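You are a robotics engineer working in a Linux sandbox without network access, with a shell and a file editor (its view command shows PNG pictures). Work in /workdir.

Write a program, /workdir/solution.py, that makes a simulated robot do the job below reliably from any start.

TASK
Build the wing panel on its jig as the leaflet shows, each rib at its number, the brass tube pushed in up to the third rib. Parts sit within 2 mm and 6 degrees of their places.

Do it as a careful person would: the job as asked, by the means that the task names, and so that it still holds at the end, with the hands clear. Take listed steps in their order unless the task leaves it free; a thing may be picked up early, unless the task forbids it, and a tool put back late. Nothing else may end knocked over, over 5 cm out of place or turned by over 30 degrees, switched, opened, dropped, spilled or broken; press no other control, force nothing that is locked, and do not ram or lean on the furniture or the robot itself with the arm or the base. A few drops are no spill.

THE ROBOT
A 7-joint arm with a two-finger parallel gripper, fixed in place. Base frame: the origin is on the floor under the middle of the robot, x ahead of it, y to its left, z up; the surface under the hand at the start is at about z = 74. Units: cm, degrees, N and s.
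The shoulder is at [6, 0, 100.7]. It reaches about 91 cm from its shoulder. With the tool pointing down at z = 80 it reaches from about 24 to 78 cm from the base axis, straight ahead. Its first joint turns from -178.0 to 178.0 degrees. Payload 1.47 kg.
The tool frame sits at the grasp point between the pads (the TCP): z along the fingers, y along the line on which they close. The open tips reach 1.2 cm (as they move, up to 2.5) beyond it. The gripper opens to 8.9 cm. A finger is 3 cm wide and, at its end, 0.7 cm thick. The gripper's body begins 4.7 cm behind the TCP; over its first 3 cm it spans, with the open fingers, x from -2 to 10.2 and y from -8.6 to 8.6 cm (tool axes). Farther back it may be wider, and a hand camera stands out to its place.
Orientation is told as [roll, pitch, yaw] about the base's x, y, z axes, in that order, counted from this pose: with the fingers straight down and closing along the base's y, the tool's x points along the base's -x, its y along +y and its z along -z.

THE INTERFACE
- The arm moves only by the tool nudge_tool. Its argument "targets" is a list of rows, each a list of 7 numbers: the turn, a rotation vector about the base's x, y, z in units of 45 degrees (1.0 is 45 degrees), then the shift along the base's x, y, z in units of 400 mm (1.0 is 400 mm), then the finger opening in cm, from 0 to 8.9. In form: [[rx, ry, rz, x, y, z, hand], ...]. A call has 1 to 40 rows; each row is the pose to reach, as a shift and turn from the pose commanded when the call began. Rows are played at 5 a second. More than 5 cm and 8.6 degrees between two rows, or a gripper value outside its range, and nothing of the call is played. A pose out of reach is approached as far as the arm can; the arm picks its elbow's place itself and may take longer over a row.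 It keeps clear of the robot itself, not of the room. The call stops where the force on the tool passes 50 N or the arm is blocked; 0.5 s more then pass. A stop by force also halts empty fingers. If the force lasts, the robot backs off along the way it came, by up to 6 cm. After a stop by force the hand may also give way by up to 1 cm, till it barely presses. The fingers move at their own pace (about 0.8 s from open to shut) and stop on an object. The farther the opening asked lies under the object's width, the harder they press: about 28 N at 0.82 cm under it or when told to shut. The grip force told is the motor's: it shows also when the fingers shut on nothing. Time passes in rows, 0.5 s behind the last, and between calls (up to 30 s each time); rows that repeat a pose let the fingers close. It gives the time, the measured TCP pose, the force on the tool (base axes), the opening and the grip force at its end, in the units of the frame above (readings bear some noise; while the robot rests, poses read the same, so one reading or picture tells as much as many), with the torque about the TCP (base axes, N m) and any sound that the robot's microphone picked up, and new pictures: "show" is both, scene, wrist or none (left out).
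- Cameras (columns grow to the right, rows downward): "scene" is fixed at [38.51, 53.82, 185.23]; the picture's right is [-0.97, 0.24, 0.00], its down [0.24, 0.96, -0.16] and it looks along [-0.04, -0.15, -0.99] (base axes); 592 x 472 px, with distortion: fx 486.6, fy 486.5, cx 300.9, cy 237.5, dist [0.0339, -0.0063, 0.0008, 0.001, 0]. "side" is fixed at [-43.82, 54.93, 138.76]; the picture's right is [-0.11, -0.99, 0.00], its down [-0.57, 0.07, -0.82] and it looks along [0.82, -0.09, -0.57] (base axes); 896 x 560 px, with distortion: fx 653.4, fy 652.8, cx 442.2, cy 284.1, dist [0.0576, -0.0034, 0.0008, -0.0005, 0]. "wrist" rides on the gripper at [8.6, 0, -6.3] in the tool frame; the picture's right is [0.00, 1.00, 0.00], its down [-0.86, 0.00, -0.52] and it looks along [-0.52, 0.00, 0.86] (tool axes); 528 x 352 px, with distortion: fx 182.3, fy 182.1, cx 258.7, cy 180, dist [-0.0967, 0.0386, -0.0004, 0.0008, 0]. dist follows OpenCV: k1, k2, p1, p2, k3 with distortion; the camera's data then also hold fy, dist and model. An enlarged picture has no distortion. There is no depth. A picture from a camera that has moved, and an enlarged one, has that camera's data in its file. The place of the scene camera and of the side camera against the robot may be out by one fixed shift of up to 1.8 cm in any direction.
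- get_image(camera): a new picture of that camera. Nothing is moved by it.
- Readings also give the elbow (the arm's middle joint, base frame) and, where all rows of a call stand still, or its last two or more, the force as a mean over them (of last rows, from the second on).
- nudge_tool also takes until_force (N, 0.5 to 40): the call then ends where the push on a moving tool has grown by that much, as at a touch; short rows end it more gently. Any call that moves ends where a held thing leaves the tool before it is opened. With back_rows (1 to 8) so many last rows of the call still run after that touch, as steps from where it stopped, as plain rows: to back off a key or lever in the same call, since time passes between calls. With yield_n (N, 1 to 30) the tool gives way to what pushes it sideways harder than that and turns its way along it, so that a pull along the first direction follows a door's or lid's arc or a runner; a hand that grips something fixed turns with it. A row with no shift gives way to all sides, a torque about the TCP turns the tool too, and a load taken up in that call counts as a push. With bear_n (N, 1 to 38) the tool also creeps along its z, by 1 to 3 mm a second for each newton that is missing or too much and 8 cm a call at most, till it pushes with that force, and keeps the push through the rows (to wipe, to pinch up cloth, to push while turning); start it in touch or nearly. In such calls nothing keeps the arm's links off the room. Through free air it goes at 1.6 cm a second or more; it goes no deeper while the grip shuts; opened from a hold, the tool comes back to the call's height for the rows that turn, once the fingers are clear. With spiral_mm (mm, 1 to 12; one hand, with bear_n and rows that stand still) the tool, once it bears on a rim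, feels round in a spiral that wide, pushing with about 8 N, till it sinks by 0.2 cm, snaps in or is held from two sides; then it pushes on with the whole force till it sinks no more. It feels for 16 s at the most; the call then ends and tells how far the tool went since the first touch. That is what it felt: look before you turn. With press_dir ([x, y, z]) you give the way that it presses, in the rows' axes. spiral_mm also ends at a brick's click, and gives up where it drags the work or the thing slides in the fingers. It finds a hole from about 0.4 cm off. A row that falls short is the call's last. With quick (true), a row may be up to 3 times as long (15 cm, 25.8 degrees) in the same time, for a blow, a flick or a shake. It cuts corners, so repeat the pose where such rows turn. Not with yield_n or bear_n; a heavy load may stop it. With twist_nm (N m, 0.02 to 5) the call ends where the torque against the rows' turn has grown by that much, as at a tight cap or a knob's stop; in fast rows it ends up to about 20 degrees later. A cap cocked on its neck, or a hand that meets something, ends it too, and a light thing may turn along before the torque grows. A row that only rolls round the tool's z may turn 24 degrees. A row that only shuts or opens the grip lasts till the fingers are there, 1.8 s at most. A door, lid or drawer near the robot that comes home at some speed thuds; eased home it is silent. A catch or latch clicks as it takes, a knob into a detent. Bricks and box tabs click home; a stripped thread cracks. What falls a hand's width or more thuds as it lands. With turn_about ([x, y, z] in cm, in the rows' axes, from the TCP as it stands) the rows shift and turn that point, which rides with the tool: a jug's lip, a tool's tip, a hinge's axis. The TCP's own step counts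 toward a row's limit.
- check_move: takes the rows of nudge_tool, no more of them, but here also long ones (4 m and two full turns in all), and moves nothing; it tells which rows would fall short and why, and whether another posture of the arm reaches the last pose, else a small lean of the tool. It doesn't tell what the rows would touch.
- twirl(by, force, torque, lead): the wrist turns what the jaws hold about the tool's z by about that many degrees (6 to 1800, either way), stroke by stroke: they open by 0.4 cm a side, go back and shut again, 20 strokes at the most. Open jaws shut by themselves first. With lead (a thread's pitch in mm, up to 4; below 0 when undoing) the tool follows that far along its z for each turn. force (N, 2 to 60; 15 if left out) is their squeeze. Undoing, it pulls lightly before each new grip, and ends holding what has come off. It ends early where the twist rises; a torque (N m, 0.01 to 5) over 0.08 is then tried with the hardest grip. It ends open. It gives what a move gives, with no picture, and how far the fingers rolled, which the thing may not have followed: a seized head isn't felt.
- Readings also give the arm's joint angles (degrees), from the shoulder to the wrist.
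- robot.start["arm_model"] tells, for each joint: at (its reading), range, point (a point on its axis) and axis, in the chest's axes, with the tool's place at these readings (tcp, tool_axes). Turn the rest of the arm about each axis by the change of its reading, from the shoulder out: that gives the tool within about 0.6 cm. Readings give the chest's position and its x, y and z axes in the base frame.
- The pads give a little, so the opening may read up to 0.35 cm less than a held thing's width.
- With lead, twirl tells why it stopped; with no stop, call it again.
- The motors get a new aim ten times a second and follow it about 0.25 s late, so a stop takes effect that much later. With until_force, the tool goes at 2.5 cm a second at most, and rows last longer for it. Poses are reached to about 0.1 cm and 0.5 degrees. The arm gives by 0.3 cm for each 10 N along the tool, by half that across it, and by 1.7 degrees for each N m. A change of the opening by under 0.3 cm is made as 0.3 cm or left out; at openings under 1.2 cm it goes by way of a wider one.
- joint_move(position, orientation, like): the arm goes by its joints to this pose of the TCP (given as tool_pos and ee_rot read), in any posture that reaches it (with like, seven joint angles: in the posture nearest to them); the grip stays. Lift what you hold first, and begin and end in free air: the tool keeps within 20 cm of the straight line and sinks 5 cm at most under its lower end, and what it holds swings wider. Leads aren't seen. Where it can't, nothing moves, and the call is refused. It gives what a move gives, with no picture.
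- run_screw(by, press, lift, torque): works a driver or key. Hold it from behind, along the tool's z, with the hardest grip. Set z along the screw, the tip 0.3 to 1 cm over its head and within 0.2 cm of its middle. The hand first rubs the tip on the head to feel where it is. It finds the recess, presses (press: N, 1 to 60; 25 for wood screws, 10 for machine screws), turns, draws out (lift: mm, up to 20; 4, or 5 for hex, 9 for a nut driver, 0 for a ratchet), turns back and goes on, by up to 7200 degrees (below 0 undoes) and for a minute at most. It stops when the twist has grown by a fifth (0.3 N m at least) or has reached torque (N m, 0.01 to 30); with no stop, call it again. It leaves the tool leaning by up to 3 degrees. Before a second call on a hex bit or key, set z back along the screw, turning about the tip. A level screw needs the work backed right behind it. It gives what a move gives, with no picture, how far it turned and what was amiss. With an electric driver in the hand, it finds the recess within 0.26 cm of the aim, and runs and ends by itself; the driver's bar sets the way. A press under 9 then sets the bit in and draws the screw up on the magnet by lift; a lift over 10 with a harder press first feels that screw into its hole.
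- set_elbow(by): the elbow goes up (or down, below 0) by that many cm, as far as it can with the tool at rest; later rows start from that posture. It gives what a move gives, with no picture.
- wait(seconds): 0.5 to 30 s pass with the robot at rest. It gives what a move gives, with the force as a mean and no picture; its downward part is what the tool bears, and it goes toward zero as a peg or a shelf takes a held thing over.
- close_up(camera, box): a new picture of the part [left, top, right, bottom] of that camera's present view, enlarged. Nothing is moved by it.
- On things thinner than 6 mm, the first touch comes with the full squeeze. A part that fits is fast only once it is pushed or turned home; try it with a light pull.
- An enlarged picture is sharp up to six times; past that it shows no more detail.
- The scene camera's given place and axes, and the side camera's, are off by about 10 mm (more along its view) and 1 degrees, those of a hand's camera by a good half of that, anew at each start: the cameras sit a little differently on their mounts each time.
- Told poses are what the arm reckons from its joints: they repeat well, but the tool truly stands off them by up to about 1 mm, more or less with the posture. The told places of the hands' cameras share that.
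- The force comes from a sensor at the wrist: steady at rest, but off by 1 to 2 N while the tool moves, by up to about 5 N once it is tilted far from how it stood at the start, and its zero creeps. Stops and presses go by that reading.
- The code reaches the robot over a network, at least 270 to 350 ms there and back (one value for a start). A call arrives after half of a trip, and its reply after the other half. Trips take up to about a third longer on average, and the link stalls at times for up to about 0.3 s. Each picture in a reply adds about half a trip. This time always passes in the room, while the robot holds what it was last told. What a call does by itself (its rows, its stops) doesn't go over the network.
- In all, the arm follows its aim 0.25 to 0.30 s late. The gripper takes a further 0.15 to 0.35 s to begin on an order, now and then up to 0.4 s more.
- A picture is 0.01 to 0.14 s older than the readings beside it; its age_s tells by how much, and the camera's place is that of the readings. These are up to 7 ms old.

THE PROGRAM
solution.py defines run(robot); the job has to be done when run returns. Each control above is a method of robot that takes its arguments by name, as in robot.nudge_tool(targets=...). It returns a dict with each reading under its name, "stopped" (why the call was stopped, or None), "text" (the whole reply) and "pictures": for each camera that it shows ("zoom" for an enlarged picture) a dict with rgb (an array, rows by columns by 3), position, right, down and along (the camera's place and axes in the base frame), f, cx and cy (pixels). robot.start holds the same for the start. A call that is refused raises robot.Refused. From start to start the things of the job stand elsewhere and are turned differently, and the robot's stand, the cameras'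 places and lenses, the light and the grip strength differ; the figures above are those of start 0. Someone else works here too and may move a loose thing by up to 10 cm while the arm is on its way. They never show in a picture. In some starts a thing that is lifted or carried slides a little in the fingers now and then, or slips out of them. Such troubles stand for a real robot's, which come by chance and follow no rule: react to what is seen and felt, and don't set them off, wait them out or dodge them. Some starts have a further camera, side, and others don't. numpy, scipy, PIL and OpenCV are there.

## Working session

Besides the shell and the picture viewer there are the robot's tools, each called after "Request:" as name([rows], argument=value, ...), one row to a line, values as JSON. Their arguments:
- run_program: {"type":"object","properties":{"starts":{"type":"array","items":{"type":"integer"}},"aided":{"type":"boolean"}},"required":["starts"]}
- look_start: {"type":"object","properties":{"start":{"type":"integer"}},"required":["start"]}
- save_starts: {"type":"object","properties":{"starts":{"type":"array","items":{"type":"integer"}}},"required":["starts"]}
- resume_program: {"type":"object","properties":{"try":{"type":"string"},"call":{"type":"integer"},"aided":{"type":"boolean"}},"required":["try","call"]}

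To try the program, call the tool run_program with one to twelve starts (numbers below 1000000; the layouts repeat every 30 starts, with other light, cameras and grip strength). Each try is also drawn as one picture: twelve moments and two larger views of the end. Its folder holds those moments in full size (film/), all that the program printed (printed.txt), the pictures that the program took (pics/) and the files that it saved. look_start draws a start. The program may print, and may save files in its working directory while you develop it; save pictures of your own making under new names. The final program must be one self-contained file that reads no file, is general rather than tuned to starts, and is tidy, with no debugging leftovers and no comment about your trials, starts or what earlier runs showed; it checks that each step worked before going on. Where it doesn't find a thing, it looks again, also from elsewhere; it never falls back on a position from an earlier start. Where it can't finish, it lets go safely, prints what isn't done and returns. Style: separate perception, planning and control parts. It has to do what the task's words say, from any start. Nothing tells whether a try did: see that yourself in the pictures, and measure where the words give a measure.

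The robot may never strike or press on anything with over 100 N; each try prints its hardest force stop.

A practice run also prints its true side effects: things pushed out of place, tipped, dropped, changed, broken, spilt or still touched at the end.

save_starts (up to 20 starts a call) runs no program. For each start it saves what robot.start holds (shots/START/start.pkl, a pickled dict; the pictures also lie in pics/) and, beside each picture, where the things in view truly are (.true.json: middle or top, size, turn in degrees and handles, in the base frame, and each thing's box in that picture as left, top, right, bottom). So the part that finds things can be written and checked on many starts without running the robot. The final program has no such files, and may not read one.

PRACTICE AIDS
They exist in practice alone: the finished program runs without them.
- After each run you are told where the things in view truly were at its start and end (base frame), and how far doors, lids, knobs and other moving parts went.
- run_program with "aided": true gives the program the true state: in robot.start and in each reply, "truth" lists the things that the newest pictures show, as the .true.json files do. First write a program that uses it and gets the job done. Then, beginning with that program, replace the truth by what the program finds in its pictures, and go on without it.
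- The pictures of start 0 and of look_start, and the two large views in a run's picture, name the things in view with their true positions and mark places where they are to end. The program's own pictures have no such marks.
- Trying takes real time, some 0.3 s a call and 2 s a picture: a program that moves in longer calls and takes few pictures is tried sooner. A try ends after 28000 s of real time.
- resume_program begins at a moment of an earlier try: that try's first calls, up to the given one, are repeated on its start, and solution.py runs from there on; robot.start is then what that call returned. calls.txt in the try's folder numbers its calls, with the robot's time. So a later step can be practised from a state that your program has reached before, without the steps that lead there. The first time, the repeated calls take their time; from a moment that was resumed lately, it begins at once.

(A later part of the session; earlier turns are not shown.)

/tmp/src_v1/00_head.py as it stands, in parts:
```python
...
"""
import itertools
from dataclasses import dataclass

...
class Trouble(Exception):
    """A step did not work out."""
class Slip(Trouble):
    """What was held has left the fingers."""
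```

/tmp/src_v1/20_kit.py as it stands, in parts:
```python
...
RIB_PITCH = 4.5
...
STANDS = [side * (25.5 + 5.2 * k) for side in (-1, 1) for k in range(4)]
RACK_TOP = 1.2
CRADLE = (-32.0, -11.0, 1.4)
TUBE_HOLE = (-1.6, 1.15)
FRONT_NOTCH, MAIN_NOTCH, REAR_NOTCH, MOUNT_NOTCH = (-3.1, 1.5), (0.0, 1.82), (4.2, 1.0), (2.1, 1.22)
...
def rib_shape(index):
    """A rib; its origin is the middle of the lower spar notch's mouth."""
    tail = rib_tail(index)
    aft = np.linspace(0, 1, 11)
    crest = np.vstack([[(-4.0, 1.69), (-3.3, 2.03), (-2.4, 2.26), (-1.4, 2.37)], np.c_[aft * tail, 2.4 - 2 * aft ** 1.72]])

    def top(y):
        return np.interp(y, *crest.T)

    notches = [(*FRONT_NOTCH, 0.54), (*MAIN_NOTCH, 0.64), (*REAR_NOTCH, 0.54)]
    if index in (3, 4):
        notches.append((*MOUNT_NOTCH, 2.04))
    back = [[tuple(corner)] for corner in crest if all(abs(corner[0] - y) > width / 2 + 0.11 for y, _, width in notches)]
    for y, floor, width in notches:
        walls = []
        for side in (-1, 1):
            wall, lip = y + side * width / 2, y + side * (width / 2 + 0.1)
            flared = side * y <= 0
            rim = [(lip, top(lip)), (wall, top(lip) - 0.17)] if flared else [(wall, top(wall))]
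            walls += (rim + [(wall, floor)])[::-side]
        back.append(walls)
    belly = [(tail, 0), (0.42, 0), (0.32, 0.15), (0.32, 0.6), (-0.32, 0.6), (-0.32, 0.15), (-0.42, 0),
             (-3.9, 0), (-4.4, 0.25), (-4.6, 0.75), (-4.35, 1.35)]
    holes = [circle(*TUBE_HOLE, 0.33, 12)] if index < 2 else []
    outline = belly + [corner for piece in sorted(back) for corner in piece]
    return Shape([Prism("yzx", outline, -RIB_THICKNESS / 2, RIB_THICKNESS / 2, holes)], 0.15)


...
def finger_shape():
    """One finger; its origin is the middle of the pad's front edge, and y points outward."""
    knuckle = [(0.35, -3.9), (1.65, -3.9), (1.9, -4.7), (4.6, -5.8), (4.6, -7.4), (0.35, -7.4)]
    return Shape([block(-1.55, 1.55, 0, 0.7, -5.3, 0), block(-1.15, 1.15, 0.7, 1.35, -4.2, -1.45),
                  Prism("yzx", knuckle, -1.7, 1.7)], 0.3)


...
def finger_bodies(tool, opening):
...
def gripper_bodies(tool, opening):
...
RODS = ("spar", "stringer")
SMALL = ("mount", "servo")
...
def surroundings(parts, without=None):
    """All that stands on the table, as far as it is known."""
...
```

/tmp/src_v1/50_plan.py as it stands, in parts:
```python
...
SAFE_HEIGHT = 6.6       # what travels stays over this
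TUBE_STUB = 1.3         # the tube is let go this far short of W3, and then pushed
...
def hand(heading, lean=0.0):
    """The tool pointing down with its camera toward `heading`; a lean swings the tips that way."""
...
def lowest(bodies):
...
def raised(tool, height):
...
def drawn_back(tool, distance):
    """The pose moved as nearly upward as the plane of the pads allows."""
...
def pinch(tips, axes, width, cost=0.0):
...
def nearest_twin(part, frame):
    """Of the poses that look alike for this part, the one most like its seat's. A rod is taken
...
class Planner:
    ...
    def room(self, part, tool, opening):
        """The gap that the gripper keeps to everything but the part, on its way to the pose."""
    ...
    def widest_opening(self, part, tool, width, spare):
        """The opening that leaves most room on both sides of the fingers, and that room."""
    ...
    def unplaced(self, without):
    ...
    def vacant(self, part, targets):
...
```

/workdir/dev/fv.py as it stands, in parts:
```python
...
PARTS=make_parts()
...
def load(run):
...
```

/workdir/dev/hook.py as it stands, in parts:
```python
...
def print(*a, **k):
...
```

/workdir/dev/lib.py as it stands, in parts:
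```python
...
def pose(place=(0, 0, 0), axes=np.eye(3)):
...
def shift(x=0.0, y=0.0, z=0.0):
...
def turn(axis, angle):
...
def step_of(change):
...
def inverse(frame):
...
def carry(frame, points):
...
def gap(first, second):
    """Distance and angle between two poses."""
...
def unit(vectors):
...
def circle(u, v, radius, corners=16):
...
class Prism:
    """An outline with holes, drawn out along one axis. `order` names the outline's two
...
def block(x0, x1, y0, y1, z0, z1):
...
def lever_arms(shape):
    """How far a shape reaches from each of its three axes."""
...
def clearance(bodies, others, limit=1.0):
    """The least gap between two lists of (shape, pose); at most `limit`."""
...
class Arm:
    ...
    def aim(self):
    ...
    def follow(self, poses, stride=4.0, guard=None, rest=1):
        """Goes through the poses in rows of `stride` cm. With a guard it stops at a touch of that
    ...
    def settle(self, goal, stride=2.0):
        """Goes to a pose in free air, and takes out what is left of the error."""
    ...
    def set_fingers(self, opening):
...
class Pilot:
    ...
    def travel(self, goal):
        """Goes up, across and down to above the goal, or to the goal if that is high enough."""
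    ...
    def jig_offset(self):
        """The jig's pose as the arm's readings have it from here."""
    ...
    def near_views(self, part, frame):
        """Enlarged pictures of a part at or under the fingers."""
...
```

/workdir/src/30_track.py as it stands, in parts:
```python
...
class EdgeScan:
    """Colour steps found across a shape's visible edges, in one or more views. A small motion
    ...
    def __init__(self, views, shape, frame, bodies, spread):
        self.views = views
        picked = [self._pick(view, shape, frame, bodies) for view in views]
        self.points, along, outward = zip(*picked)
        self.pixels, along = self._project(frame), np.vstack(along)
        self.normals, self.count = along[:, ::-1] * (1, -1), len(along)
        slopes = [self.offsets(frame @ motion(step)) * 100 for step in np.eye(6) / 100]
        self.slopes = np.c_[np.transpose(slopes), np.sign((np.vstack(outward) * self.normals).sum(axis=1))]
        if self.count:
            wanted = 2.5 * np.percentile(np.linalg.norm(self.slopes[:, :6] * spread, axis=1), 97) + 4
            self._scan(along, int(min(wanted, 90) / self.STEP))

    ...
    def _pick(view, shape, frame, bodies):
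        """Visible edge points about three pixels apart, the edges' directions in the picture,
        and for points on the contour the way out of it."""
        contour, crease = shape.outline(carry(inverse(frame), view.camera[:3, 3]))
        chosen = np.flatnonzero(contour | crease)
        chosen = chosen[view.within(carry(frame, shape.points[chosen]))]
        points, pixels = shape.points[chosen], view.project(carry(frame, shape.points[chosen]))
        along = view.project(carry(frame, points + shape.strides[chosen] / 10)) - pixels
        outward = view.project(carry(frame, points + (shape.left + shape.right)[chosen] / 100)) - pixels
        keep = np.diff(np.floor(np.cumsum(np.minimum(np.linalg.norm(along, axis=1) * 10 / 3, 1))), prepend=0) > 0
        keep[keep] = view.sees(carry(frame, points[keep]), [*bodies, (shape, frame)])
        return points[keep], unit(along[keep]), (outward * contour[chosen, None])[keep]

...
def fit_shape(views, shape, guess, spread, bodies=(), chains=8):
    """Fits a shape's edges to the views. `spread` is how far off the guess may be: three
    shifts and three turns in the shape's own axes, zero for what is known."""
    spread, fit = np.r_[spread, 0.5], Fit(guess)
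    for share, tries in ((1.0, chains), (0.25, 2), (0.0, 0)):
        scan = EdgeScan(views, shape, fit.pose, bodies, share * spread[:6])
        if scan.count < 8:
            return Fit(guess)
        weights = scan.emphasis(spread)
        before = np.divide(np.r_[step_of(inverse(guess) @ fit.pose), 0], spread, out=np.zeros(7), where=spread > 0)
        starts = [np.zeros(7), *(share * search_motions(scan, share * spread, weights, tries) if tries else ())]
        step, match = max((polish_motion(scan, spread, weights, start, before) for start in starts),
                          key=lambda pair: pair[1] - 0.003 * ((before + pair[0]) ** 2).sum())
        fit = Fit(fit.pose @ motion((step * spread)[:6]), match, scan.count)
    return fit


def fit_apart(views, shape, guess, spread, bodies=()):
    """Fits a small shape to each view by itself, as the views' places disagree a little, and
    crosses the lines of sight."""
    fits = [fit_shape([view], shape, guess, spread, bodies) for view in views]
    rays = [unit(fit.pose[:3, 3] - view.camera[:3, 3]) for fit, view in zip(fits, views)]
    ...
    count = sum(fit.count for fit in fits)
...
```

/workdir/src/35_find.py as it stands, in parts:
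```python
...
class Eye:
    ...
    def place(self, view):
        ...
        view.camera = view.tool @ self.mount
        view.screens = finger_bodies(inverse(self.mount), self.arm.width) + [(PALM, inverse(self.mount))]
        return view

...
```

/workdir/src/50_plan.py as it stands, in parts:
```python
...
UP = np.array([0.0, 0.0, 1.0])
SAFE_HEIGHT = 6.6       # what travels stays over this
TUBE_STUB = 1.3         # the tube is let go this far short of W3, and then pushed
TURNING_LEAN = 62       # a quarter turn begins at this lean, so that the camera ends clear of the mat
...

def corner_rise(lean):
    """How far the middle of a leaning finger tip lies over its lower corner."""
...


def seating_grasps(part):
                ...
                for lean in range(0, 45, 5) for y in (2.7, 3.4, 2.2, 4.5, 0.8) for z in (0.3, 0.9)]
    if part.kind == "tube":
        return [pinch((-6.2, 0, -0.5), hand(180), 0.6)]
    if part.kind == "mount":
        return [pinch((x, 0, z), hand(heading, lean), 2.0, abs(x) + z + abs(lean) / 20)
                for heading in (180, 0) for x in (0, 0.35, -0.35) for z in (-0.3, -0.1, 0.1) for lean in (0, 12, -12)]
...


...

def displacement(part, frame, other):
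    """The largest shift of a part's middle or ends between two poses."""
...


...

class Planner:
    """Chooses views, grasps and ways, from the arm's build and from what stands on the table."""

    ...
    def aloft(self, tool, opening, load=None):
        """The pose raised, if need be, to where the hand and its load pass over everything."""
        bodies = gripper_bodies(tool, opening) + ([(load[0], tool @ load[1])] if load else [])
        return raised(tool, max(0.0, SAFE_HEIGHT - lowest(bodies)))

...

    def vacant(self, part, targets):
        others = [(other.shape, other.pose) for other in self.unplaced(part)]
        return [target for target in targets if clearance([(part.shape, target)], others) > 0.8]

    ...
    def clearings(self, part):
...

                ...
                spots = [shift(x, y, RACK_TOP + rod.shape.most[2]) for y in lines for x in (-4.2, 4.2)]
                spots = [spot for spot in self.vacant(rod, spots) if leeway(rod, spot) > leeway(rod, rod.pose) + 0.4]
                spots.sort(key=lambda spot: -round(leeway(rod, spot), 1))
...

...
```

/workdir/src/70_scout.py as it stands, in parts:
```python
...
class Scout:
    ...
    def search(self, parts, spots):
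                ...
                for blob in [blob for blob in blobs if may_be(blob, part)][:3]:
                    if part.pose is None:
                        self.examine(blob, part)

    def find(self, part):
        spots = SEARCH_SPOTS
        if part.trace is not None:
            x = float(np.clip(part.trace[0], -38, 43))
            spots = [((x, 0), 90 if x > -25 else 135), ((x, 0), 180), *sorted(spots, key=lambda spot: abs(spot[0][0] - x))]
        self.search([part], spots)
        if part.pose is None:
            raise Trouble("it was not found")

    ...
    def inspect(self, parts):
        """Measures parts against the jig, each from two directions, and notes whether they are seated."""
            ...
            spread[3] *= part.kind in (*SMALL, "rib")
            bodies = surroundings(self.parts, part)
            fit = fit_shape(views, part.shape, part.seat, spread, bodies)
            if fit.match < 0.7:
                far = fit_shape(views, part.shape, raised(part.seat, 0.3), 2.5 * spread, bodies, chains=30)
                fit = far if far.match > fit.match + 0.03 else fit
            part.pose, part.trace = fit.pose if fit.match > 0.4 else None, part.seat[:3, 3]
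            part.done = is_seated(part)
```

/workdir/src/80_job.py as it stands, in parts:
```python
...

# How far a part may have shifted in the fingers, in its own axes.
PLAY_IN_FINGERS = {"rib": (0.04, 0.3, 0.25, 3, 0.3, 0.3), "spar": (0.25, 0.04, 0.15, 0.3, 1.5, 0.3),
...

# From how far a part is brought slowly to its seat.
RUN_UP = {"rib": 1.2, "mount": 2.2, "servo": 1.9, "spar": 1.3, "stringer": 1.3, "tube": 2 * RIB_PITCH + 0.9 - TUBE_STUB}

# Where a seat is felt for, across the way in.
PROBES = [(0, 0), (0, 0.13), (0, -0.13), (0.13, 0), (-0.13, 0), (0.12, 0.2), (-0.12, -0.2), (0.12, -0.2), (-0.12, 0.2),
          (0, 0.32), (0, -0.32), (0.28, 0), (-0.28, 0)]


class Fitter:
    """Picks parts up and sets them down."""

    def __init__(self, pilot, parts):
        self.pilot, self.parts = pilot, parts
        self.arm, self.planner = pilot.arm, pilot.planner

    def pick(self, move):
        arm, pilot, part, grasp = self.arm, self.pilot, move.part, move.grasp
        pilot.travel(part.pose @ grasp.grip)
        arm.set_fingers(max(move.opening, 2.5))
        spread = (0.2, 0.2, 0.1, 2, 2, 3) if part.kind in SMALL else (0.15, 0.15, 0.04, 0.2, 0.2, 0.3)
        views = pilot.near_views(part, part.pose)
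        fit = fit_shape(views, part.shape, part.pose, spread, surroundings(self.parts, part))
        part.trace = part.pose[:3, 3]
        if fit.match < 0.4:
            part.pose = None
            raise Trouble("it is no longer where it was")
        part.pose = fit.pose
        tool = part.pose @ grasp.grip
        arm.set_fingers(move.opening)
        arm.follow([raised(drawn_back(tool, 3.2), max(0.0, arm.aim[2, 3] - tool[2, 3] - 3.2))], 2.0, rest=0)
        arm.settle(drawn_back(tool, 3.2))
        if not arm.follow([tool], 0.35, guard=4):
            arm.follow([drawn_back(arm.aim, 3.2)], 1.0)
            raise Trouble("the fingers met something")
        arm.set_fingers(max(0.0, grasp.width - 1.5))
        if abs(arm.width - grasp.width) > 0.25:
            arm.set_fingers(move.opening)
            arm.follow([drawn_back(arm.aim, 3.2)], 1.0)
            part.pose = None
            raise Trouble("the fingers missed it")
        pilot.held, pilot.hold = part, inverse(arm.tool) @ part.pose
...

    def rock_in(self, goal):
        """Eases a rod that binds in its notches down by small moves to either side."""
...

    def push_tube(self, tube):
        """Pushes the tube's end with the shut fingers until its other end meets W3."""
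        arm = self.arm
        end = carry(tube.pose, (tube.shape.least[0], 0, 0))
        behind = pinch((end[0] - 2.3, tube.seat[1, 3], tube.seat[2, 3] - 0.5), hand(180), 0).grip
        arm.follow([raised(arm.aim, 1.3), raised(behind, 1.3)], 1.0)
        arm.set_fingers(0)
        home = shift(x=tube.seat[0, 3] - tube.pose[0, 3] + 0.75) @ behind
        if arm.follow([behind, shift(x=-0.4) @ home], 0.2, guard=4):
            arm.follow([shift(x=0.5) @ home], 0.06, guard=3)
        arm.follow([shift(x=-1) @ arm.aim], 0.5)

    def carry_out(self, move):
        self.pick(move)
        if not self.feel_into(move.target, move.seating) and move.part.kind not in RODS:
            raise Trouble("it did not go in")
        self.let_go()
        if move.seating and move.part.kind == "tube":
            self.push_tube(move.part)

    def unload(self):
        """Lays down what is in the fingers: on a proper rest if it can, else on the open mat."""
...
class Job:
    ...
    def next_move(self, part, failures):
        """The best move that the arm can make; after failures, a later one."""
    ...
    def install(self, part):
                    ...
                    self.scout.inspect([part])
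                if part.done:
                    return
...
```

View /workdir/v/m.png

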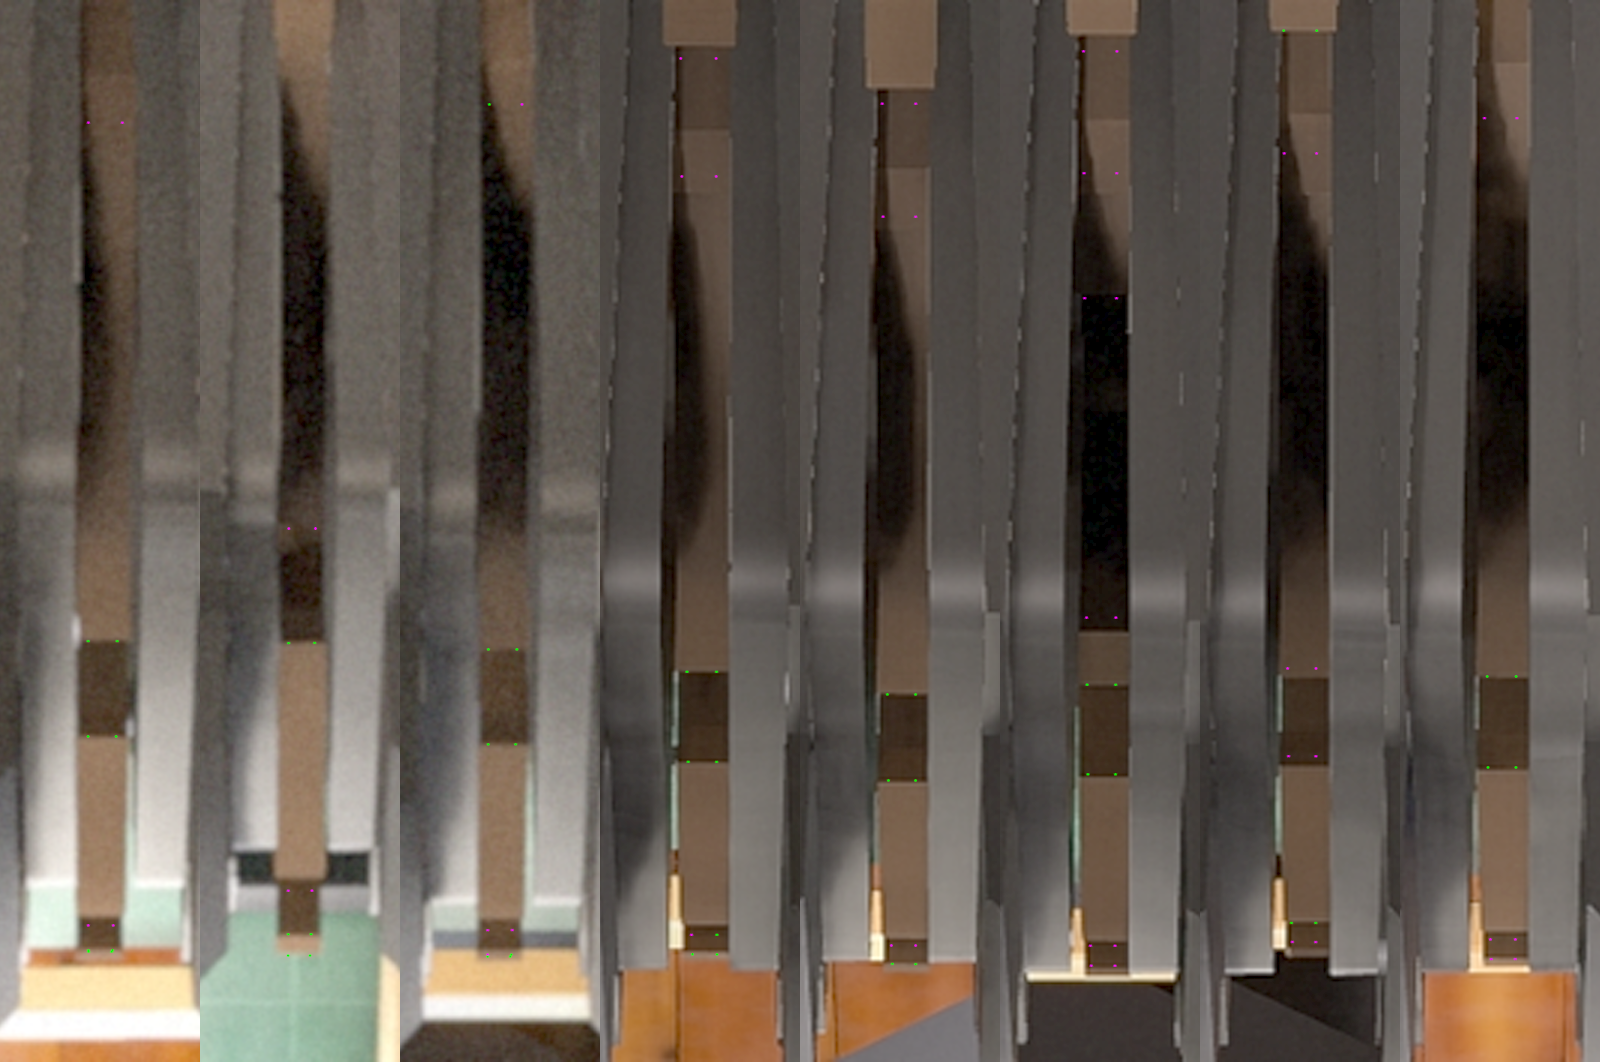

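```bash
cd /workdir && python3 - <<'E'
def sub(fn,*pairs):
    s=open(fn).read()
    for a,b in pairs:
        assert s.count(a)==1,(fn,a,s.count(a))
        s=s.replace(a,b)
    open(fn,'w').write(s)
sub('src/00_head.py',("import itertools\n","import copy\nimport itertools\n"))
sub('src/20_kit.py',
 ("TUBE_HOLE = (-1.6, 1.15)","TUBE_HOLE = (-1.6, 1.1)"),
 ("circle(*TUBE_HOLE, 0.33, 12)","circle(*TUBE_HOLE, 0.35, 12)"),
 ("(-2.4, 2.26), (-1.4, 2.37)]","(-2.4, 2.21), (-1.4, 2.35)]"),
 ('''block(-1.15, 1.15, 0.7, 1.35, -4.2, -1.45),
                  Prism("yzx", knuckle, -1.7, 1.7)], 0.3)''','''Prism("yzx", backing, -1.15, 1.15),
                  Prism("yzx", knuckle, -1.7, 1.7)], 0.2)'''),
 ("    knuckle = [(0.35","    backing = [(0.7, 0), (1.35, -1.2), (1.35, -4.2), (0.7, -4.2)]\n    knuckle = [(0.35"))
sub('src/30_track.py',
 ('''        self.points, along, outward = zip(*picked)
''','''        self.chosen, along, outward = zip(*picked)
        self.points = [shape.points[chosen] for chosen in self.chosen]
'''),
 ("        return points[keep], unit(along[keep])","        return chosen[keep], unit(along[keep])"),
 ("if scan.count < 8:","if scan.count < 3:"),
 ('''def fit_apart(''','''def with_edges(shape, chosen):
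    """A copy of the shape of which only the chosen edge points are looked for."""
    fewer = copy.copy(shape)
    fewer.seam = shape.seam | ~chosen
    return fewer


def as_seen(views, shape, frame):
    """A copy of the shape with only those edge points that the views show, each just where they show it."""
    scan = EdgeScan(views, shape, frame, (), np.zeros(6))
    if scan.count < 3:
        return shape
    marks, strength = scan.marks(np.zeros(scan.count), 2.0)
    chosen, slopes = np.concatenate(scan.chosen), scan.slopes[:, :3]
    seen = with_edges(shape, np.isin(np.arange(len(shape.points)), chosen[strength > 0.3]))
    seen.points, seen.prisms = shape.points.copy(), []
    seen.points[chosen] += slopes * (marks / (slopes ** 2).sum(axis=1))[:, None]
    return seen


def fit_apart('''))
sub('src/35_find.py',("finger_bodies(inverse(self.mount), self.arm.width)","finger_bodies(inverse(self.mount), self.arm.width + 0.2)"))
sub('src/50_plan.py',
 ("SAFE_HEIGHT = 6.6       # what travels stays over this","SAFE_HEIGHT = 6.6       # what travels stays over this\nSAG = 0.06              # how far a carried part may come to hang down, for each cm from the fingers"),
 ('''        bodies = gripper_bodies(tool, opening) + ([(load[0], tool @ load[1])] if load else [])
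        return raised(tool, max(0.0, SAFE_HEIGHT - lowest(bodies)))''','''        low = lowest(gripper_bodies(tool, opening))
        if load:
            low = min(low, lowest([(load[0], tool @ load[1])]) - SAG * lever_arms(load[0]).max())
        return raised(tool, max(0.0, SAFE_HEIGHT - low))'''),
 ('''        return [target for target in targets if clearance([(part.shape, target)], others) > 0.8]''','''        return [target for target in targets if clearance([(part.shape, target)], others, 2.5) > 2.2]'''),
 ('''                spots = [spot for spot in self.vacant(rod, spots) if''','''                spots = [spot for spot in self.vacant(rod, spots, part) if'''),
 ('''    def vacant(self, part, targets):
        others = [(other.shape, other.pose) for other in self.unplaced(part)]''','''    def vacant(self, part, targets, ignored=None):
        """Those of the targets that leave room for the fingers beside the other loose parts."""
        others = [(other.shape, other.pose) for other in self.unplaced(part) if other is not ignored]'''))
s=open('src/50_plan.py').read()
a=s.index('def displacement('); b=s.index('class Planner:')
s=s[:a]+'''def landmarks(part, frame):
    """A part's middle and its two ends."""
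    middle = (part.shape.least + part.shape.most) / 2
    half = (part.shape.most - part.shape.least) / 2
    return carry(frame, middle + np.outer((-1, 0, 1), half * (half == half.max())))


def displacement(part, frame, other):
    return np.linalg.norm(landmarks(part, frame) - landmarks(part, other), axis=1).max()


def seat_errors(part):
    """The largest shifts of a part's landmarks from its seat, along the three axes."""
    return np.abs(landmarks(part, part.pose) - landmarks(part, part.seat)).max(axis=0)


def is_threaded(part):
    """Whether the part is the tube and runs through the holes of W1 and W2."""
    return part.kind == "tube" and part.pose is not None and (seat_errors(part) < (4.2, 0.4, 0.4)).all()


def is_seated(part):
    if part.pose is None:
        return False
    if part.kind == "tube":
        return is_threaded(part) and part.pose[0, 3] > part.seat[0, 3] - 0.12
    lengthwise = 0.15 if part.kind in RODS and part.name != "lower spar" else 0.25
    return (seat_errors(part) < (lengthwise, 0.25, 0.2)).all() and gap(part.pose, part.seat)[1] < 5


'''+s[b:]
open('src/50_plan.py','w').write(s)

s=open('src/80_job.py').read()
a=s.index('# How far a part may have shifted'); b=s.index('    def rock_in(')
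s=s[:a]+'''# From how far a part is brought slowly to its seat.
RUN_UP = {"rib": 1.2, "mount": 2.2, "servo": 1.9, "spar": 1.3, "stringer": 1.3, "tube": 2 * RIB_PITCH + 0.9 - TUBE_STUB}

# Where a seat is felt for, across the way in.
PROBES = [(0, 0), (0, -0.14), (0, 0.14), (0.14, 0), (-0.14, 0), (0, -0.28), (0, 0.28)]


class Fitter:
    """Picks parts up and sets them down."""

    def __init__(self, pilot, parts):
        self.pilot, self.parts = pilot, parts
        self.arm, self.planner = pilot.arm, pilot.planner
        self.held_edges = None      # the held part's edges as they looked when it was gripped

    def sight_closely(self, part):
        """Measures a part from right over it."""
        spread = np.array((0.2, 0.2, 0.1, 2, 2, 3) if part.kind in SMALL else (0.15, 0.15, 0.04, 0.2, 0.2, 0.3))
        views, bodies = self.pilot.near_views(part, part.pose), surroundings(self.parts, part)
        fit = fit_widening(views, part.shape, part.pose, spread, bodies)
        part.trace, part.pose = part.pose[:3, 3], fit.pose if fit.match > 0.4 else None
        if part.pose is None:
            raise Trouble("it is no longer where it was")

    def pick(self, move):
        arm, pilot, part, grasp = self.arm, self.pilot, move.part, move.grasp
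        pilot.travel(part.pose @ grasp.grip)
        arm.set_fingers(max(move.opening, 2.5))
        self.sight_closely(part)
        tool = part.pose @ grasp.grip
        arm.set_fingers(move.opening)
        arm.follow([raised(drawn_back(tool, 3.2), max(0.0, arm.aim[2, 3] - tool[2, 3] - 3.2))], 2.0, rest=0)
        arm.settle(drawn_back(tool, 3.2))
        if not arm.follow([tool], 0.35, guard=4):
            arm.follow([drawn_back(arm.aim, 3.2)], 1.0)
            raise Trouble("the fingers met something")
        arm.set_fingers(max(0.0, grasp.width - 1.5))
        if abs(arm.width - grasp.width) > 0.25:
            arm.set_fingers(move.opening)
            arm.follow([drawn_back(arm.aim, 3.2)], 1.0)
            part.pose = None
            raise Trouble("the fingers missed it")
        pilot.held, pilot.hold = part, squared(inverse(arm.tool) @ part.pose, inverse(grasp.grip))
        part.pose = None
        if part.kind not in RODS:
            self.learn_hold()
        arm.follow([raised(arm.aim, 1.2)], 0.4, rest=0)

    def learn_hold(self):
        """Measures how the part sits in the fingers before it is lifted, and notes how its edges
        look. Of a long part, only the edges from pad to pad show how it lies along the pads."""
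        pilot, part = self.pilot, self.pilot.held
        views = pilot.near_views(part, self.arm.tool @ pilot.hold)
        across = np.abs(pilot.hold[1, :3]).round()
        edges = with_edges(part.shape, (np.abs(unit(part.shape.strides) @ across) > 0.7) | (part.kind in SMALL))
        frame = fit_shape(views, part.shape, views[0].tool @ pilot.hold, np.r_[0.06 * across, 0.2 * (1 - across)]).pose
        frame = fit_shape(views, edges, frame, np.r_[(1 - across) * (0.12, 0.12, 0.06), 0.1 * across]).pose
        pilot.hold, self.held_edges = inverse(views[0].tool) @ frame, as_seen(views, edges, frame)

    def follow_slide(self):
        """Looks whether the part has slid in the fingers, and how far."""
        pilot, part = self.pilot, self.pilot.held
        if self.arm.width < self.arm.opening + 0.12:
            raise Slip("the fingers are empty")
        if part.kind in RODS:
            return
        views = pilot.near_views(part, self.arm.tool @ pilot.hold)
        across = np.abs(pilot.hold[1, :3]).round()
        play = np.r_[0.25 * (1 - across), min(6, 30 / lever_arms(part.shape).max()) * across]
        near, far = (fit_shape(views, self.held_edges, views[0].tool @ pilot.hold, share * play, chains=24) for share in (0.1, 1))
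        pilot.hold = inverse(views[0].tool) @ (far if far.match > max(0.45, near.match + 0.15) else near).pose

    def let_go(self):
        pilot, part = self.pilot, self.pilot.held
        opening, _ = self.planner.widest_opening(part, self.arm.tool, self.arm.width, (1.0, 0.7, 0.45))
        part.pose, pilot.held = nearest_twin(part, self.arm.tool @ pilot.hold), None
        self.arm.set_fingers(opening)

    def feel_into(self, target, on_jig):
        """Brings the held part to the target by feel, trying beside it where it doesn't go in.
        Tells whether it got there."""
        arm, pilot, part = self.arm, self.pilot, self.pilot.held
        threading = on_jig and part.kind == "tube"
        axes = turn("y", -90)[:3, :3] if threading else np.eye(3)       # the third axis leads back out
        run_up = shift(*axes @ (0, 0, RUN_UP[part.kind] if on_jig else 1.5))
        pilot.travel(run_up @ target @ inverse(pilot.hold))
        place = pilot.jig_offset() @ target if on_jig else target
        for probe in PROBES[:3] if part.kind in RODS else PROBES:
            self.follow_slide()
            goal = shift(*axes @ (*probe, 0)) @ place @ inverse(pilot.hold)
            if self.planner.room(part, goal, arm.width) < -0.1 - 0.3 * (not on_jig):
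                return False
            arm.settle(run_up @ goal)
            arm.follow([shift(*axes @ (0, 0, 0 if threading else -1.0)) @ goal], 0.15, guard=4 if threading else 6)
            short = (arm.tool[:3, 3] - goal[:3, 3]) @ axes[:, 2]
            if short < (0.3 if on_jig else 0.45) or (part.kind in RODS and self.rock_in(goal)):
                return True
            arm.follow([run_up @ goal], 0.6, rest=0)
        return False

'''+s[b:]
a=s.index('    def push_tube('); b=s.index('    def unload(')
s=s[:a]+'''    def push_tube(self, tube):
        """Pushes the tube's end with the shut fingers until its other end meets W3."""
        arm = self.arm
        home = pinch(carry(tube.seat, (tube.shape.least[0] - FINGER_WIDTH / 2, 0, -0.5)), hand(180), 0).grip
        behind = shift(x=tube.pose[0, 3] - tube.seat[0, 3] - 0.8) @ home
        if gap(arm.aim, behind)[0] > 4:
            self.pilot.travel(behind)
        arm.follow([raised(arm.aim, 1.3), raised(behind, 1.3)], 1.0)
        arm.set_fingers(0)
        if arm.follow([behind, shift(x=-0.3) @ home], 0.2, guard=4):
            arm.follow([shift(x=0.3) @ home], 0.04, guard=2)
        arm.follow([shift(x=-1) @ arm.aim], 0.5)

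    def carry_out(self, move):
        self.pick(move)
        if not self.feel_into(move.target, move.seating) and move.part.kind not in RODS:
            raise Trouble("it did not go in")
        self.let_go()

'''+s[b:]
a=s.index('                if part.pose is None:\n                    self.scout.find(part)'); b=s.index('                if part.done:')
s=s[:a]+'''                if part.pose is None:
                    self.scout.find(part)
                if is_threaded(part):
                    self.fitter.push_tube(part)
                    self.scout.inspect([part])
                else:
                    move = self.next_move(part, failures)
                    self.fitter.carry_out(move)
                    if move.seating and part.kind != "tube":
                        self.scout.inspect([part])
'''+s[b:]
open('src/80_job.py','w').write(s)
sub('src/20_kit.py',("RACK_TOP = 1.2\n","RACK_TOP = 1.2\nFINGER_WIDTH = 3.0\n"))
sub('src/30_track.py',('''def with_edges(''','''def fit_widening(views, shape, guess, spread, bodies):
    """Fits near the guess, and farther from it if that leaves many edges unexplained."""
    near = fit_shape(views, shape, guess, spread, bodies)
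    far = fit_shape(views, shape, guess, 3 * np.array(spread), bodies, chains=30) if near.match < 0.7 else near
    return far if far.match > near.match + 0.04 else near


def with_edges('''))
sub('src/50_plan.py',('''def corner_rise(''','''def squared(hold, planned):
    """A part's pose in the tool's frame once the pads have pressed it flat between them, as planned."""
    normal = hold[:3, :3] @ planned[1, :3]
    result = pose(hold[:3, 3], Rotation.align_vectors([(0, 1, 0)], [normal])[0].as_matrix() @ hold[:3, :3])
    result[1, 3] = planned[1, 3]
    return result


def corner_rise('''))
sub('src/70_scout.py',('''            bodies = surroundings(self.parts, part)
            fit = fit_shape(views, part.shape, part.seat, spread, bodies)
            if fit.match < 0.7:
                far = fit_shape(views, part.shape, raised(part.seat, 0.3), 2.5 * spread, bodies, chains=30)
                fit = far if far.match > fit.match + 0.03 else fit
''','''            if part.kind == "tube":
                spread *= (2, 0.15, 0.15, 0, 0.1, 0.1)
            fit = fit_widening(views, part.shape, part.seat, spread, surroundings(self.parts, part))
'''))
E
./build.sh; python3 dev/plan_test.py 0 1 2 3 6 8 9 2>&1 | cut -c1-160; cat > dev/t6.py <<'E'
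import sys; sys.path.insert(0,'/workdir/dev')
from fv import *
get=load('013_start0'); f=get(142); p=PARTS[14]
for k in (1,2,4):
  for dx in (0,-.3,-1,.3):
    a=fit_widening(f['views'],p.shape,shift(dx)@p.seat,np.array([.4,.03*k,.03*k,0,.2*k,.2*k]),f['bodies']); print(k,dx,step_of(inverse(p.seat)@a.pose).round(2),round(a.match,2),a.count)
get=load('012')
for n in (32,40,48):
    f=get(n); a=fit_widening(f['views'],f['shape'],f['guess'],f['spread'],f['bodies']); print(step_of(inverse(f['guess'])@a.pose).round(2),round(a.match,2))
E
python3 dev/t6.py
```

```text
start 0 [ 10. -54.  25.] [array([  17.3,  -11.7,    0.5,   -0. ,   -0. , -162. ]), array([ 49.4,  -2.9,  -0.9,  74.5, -60.4, -60.4])]
   front stringer [-4.2 -9.1  1.4  0.   0.   0. ] [-0.  -0.   1.7] 180 [ 0. -0.  0.] 1.8 0.2
   servo mount seat [-0.  -0.   2.5] 18 [-0. -0.  0.] 2.6 0.0
   servo [ 33.  -10.    0.6  69.3  69.3  69.3] [-0.   2.4  0.1] 12 [-0. -0.  0.] 4.5 0.0
   servo [ 33.  -10.    1.7   0.   -0.   90. ] [-0.   2.1  1.4] 180 [ 0. 62.  0.] 4.5 0.0
   servo seat [-0.  -0.   2.8] -90 [0. 0. 0.] 2.5 0.0
    -0.6/1.9 0.3/1.6 0.6/1.6 1.6/1.6 0.3/1.6 0.3/1.6 0.3/1.6 0.9/1.6 0.3/1.6 -0.2/1.4 -0.6/1.8 -0.2/1.9 0.0/1.9
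start 1 [  5. -54.  25.] [array([16.2, -7. ,  0.5,  0. ,  0. ,  0. ]), array([ 47.3,  -3.7,  -0.1,  -0. ,  -0. , -95. ])]
   rear stringer [ -4.2 -12.3   1.4   0.    0.    0. ] [-0.  -0.   1.7] 180 [ 0. -0.  0.] 1.4 0.1
  NONE servo mount
   servo seat [-0.  -0.   2.8] 85 [-0. -0.  0.] 2.1 0.0
    -0.6/1.9 0.3/1.6 0.3/1.6 0.9/1.6 0.3/1.6 0.3/1.6 0.3/1.6 0.6/1.6 0.3/1.6 -0.2/1.8 -0.6/1.8 -0.2/1.9 0.0/1.9
start 2 [  5. -54.  25.] [array([  48.4,   10.6,   -1. ,   -0. ,   -0. , -127. ]), array([46.7, -2.5, -0.9, 76.5, 56.6, 56.6])]
   servo mount [ 33.  -10.    0.6   0.    0.    0. ] [ 1.1 -0.   2.8] 53 [ 20. -15.   0.] 2.6 0.1
   servo mount seat [-0.  -0.   2.5] 180 [ 0. -0.  0.] 3.3 0.1
   servo [ 33.  -10.    0.6  69.3  69.3  69.3] [-0.   2.4  0.9] 163 [ 0. -0.  0.] 3.8 0.1
   servo [ 33.  -10.    1.7   0.   -0.   90. ] [-0.   2.1  1.4] 180 [ 0. 62.  0.] 4.5 0.0
   servo seat [-0.  -0.   2.8] -90 [0. 0. 0.] 2.5 0.0
    -0.6/1.9 0.3/1.6 0.3/1.6 0.9/1.6 0.3/1.6 0.3/1.6 0.3/1.6 0.6/1.6 0.3/1.6 -0.2/1.4 -0.6/1.8 -0.2/1.9 0.0/1.9
start 3 [ 10. -49.  25.] [array([33.2, 13.7,  0.5,  0. ,  0. , 91. ]), array([ 40. , -10.3,   1.4,   0. ,   0. , -25. ])]
   servo mount seat [-0.  -0.   2.5] -89 [-0.  0.  0.] 3.3 0.0
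   servo seat [-0.  -0.   2.8] 155 [ 0. -0.  0.] 2.5 0.0
    -0.6/1.9 0.3/1.6 0.3/1.6 0.9/1.6 0.3/1.6 0.3/1.6 0.3/1.6 0.4/1.6 0.3/1.6 -0.2/1.4 -0.6/1.8 -0.2/1.9 0.0/1.9
start 6 [ 10. -49.  25.] [array([ 22.9, -11.3,   0.5,   0. ,   0. , 120. ]), array([23.1, 14.8,  1.4,  0. ,  0. , 29. ])]
   servo mount seat [-0.  -0.   2.5] -60 [-0.  0.  0.] 3.3 0.0
   servo seat [-0.  -0.   2.8] -151 [0. 0. 0.] 2.5 0.0
    -0.6/1.9 0.3/1.6 0.3/1.6 0.9/1.6 0.3/1.6 0.3/1.6 0.3/1.6 0.4/1.6 0.3/1.6 -0.2/1.4 -0.6/1.8 -0.2/1.9 0.0/1.9
start 8 [ 10. -44.  25.] [array([ 32.6, -11.2,   0.5,   0. ,   0. , -17. ]), array([ 46.2, -11.3,  -0.1,   0. ,   0. , -68. ])]
   servo mount seat [-0.  -0.   2.5] 163 [ 0. -0.  0.] 3.3 0.1
   servo seat [-0.  -0.   2.8] 112 [ 0. -0.  0.] 2.5 0.4
    -0.6/1.9 0.3/1.6 0.3/1.6 0.4/1.6 0.3/1.6 0.3/1.6 0.3/1.6 0.3/1.6 0.3/1.6 -0.2/1.4 -0.6/1.8 -0.2/1.9 0.0/1.9
start 9 [ 21. -42.  25.] [array([ 45.9,   1.3,   0.1, -47.5,   3.3, 165.6]), array([ 44. ,  -8.9,   1.4,   0. ,   0. , 123. ])]
   servo mount [ 33.  -10.    0.6   0.    0.    0. ] [-1.3  0.   2.2] 172 [ -4. -32.   0.] 2.9 0.2
   servo mount seat [-0.  -0.   2.5] 180 [ 0. -0.  0.] 3.3 0.1
   servo seat [-0.  -0.   2.8] -57 [-0.  0.  0.] 2.5 0.0
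    -0.6/1.9 0.3/1.6 0.3/1.6 1.8/1.6 0.3/1.6 0.3/1.6 0.3/1.6 0.9/1.6 0.3/1.6 -0.2/1.4 -0.6/1.8 -0.2/1.9 0.0/1.9
1 0 [ 0.2   0.05 -0.05  0.    0.46 -0.76] 0.7 302
1 -0.3 [ 0.18  0.03 -0.09 -0.   -0.06 -0.41] 0.72 302
1 -1 [ 0.18  0.03 -0.09 -0.   -0.06 -0.41] 0.72 302
1 0.3 [ 0.18  0.03 -0.09  0.   -0.06 -0.41] 0.71 303
2 0 [ 0.18  0.03 -0.09  0.   -0.06 -0.39] 0.71 303
2 -0.3 [ 0.18  0.03 -0.09  0.   -0.06 -0.39] 0.71 303
2 -1 [-1.38  0.04 -0.09  0.   -0.01 -0.38] 0.63 299
2 0.3 [ 0.18  0.03 -0.09  0.   -0.06 -0.39] 0.71 302
4 0 [ 0.12  0.07 -0.27 -0.   -0.74 -0.61] 0.68 239
4 -0.3 [ 0.25  0.07 -0.27 -0.   -0.77 -0.6 ] 0.64 228
4 -1 [-1.26  0.04 -0.09 -0.   -0.04 -0.4 ] 0.62 299
4 0.3 [ 0.18  0.03 -0.09  0.   -0.06 -0.41] 0.72 302
[-0.    0.22  0.53 -3.29  0.11 -0.48] 0.8
[0.15 0.13 0.04 0.05 1.72 0.72] 0.58
[-0.    0.24  0.52 -3.37  0.18 -0.49] 0.8
```

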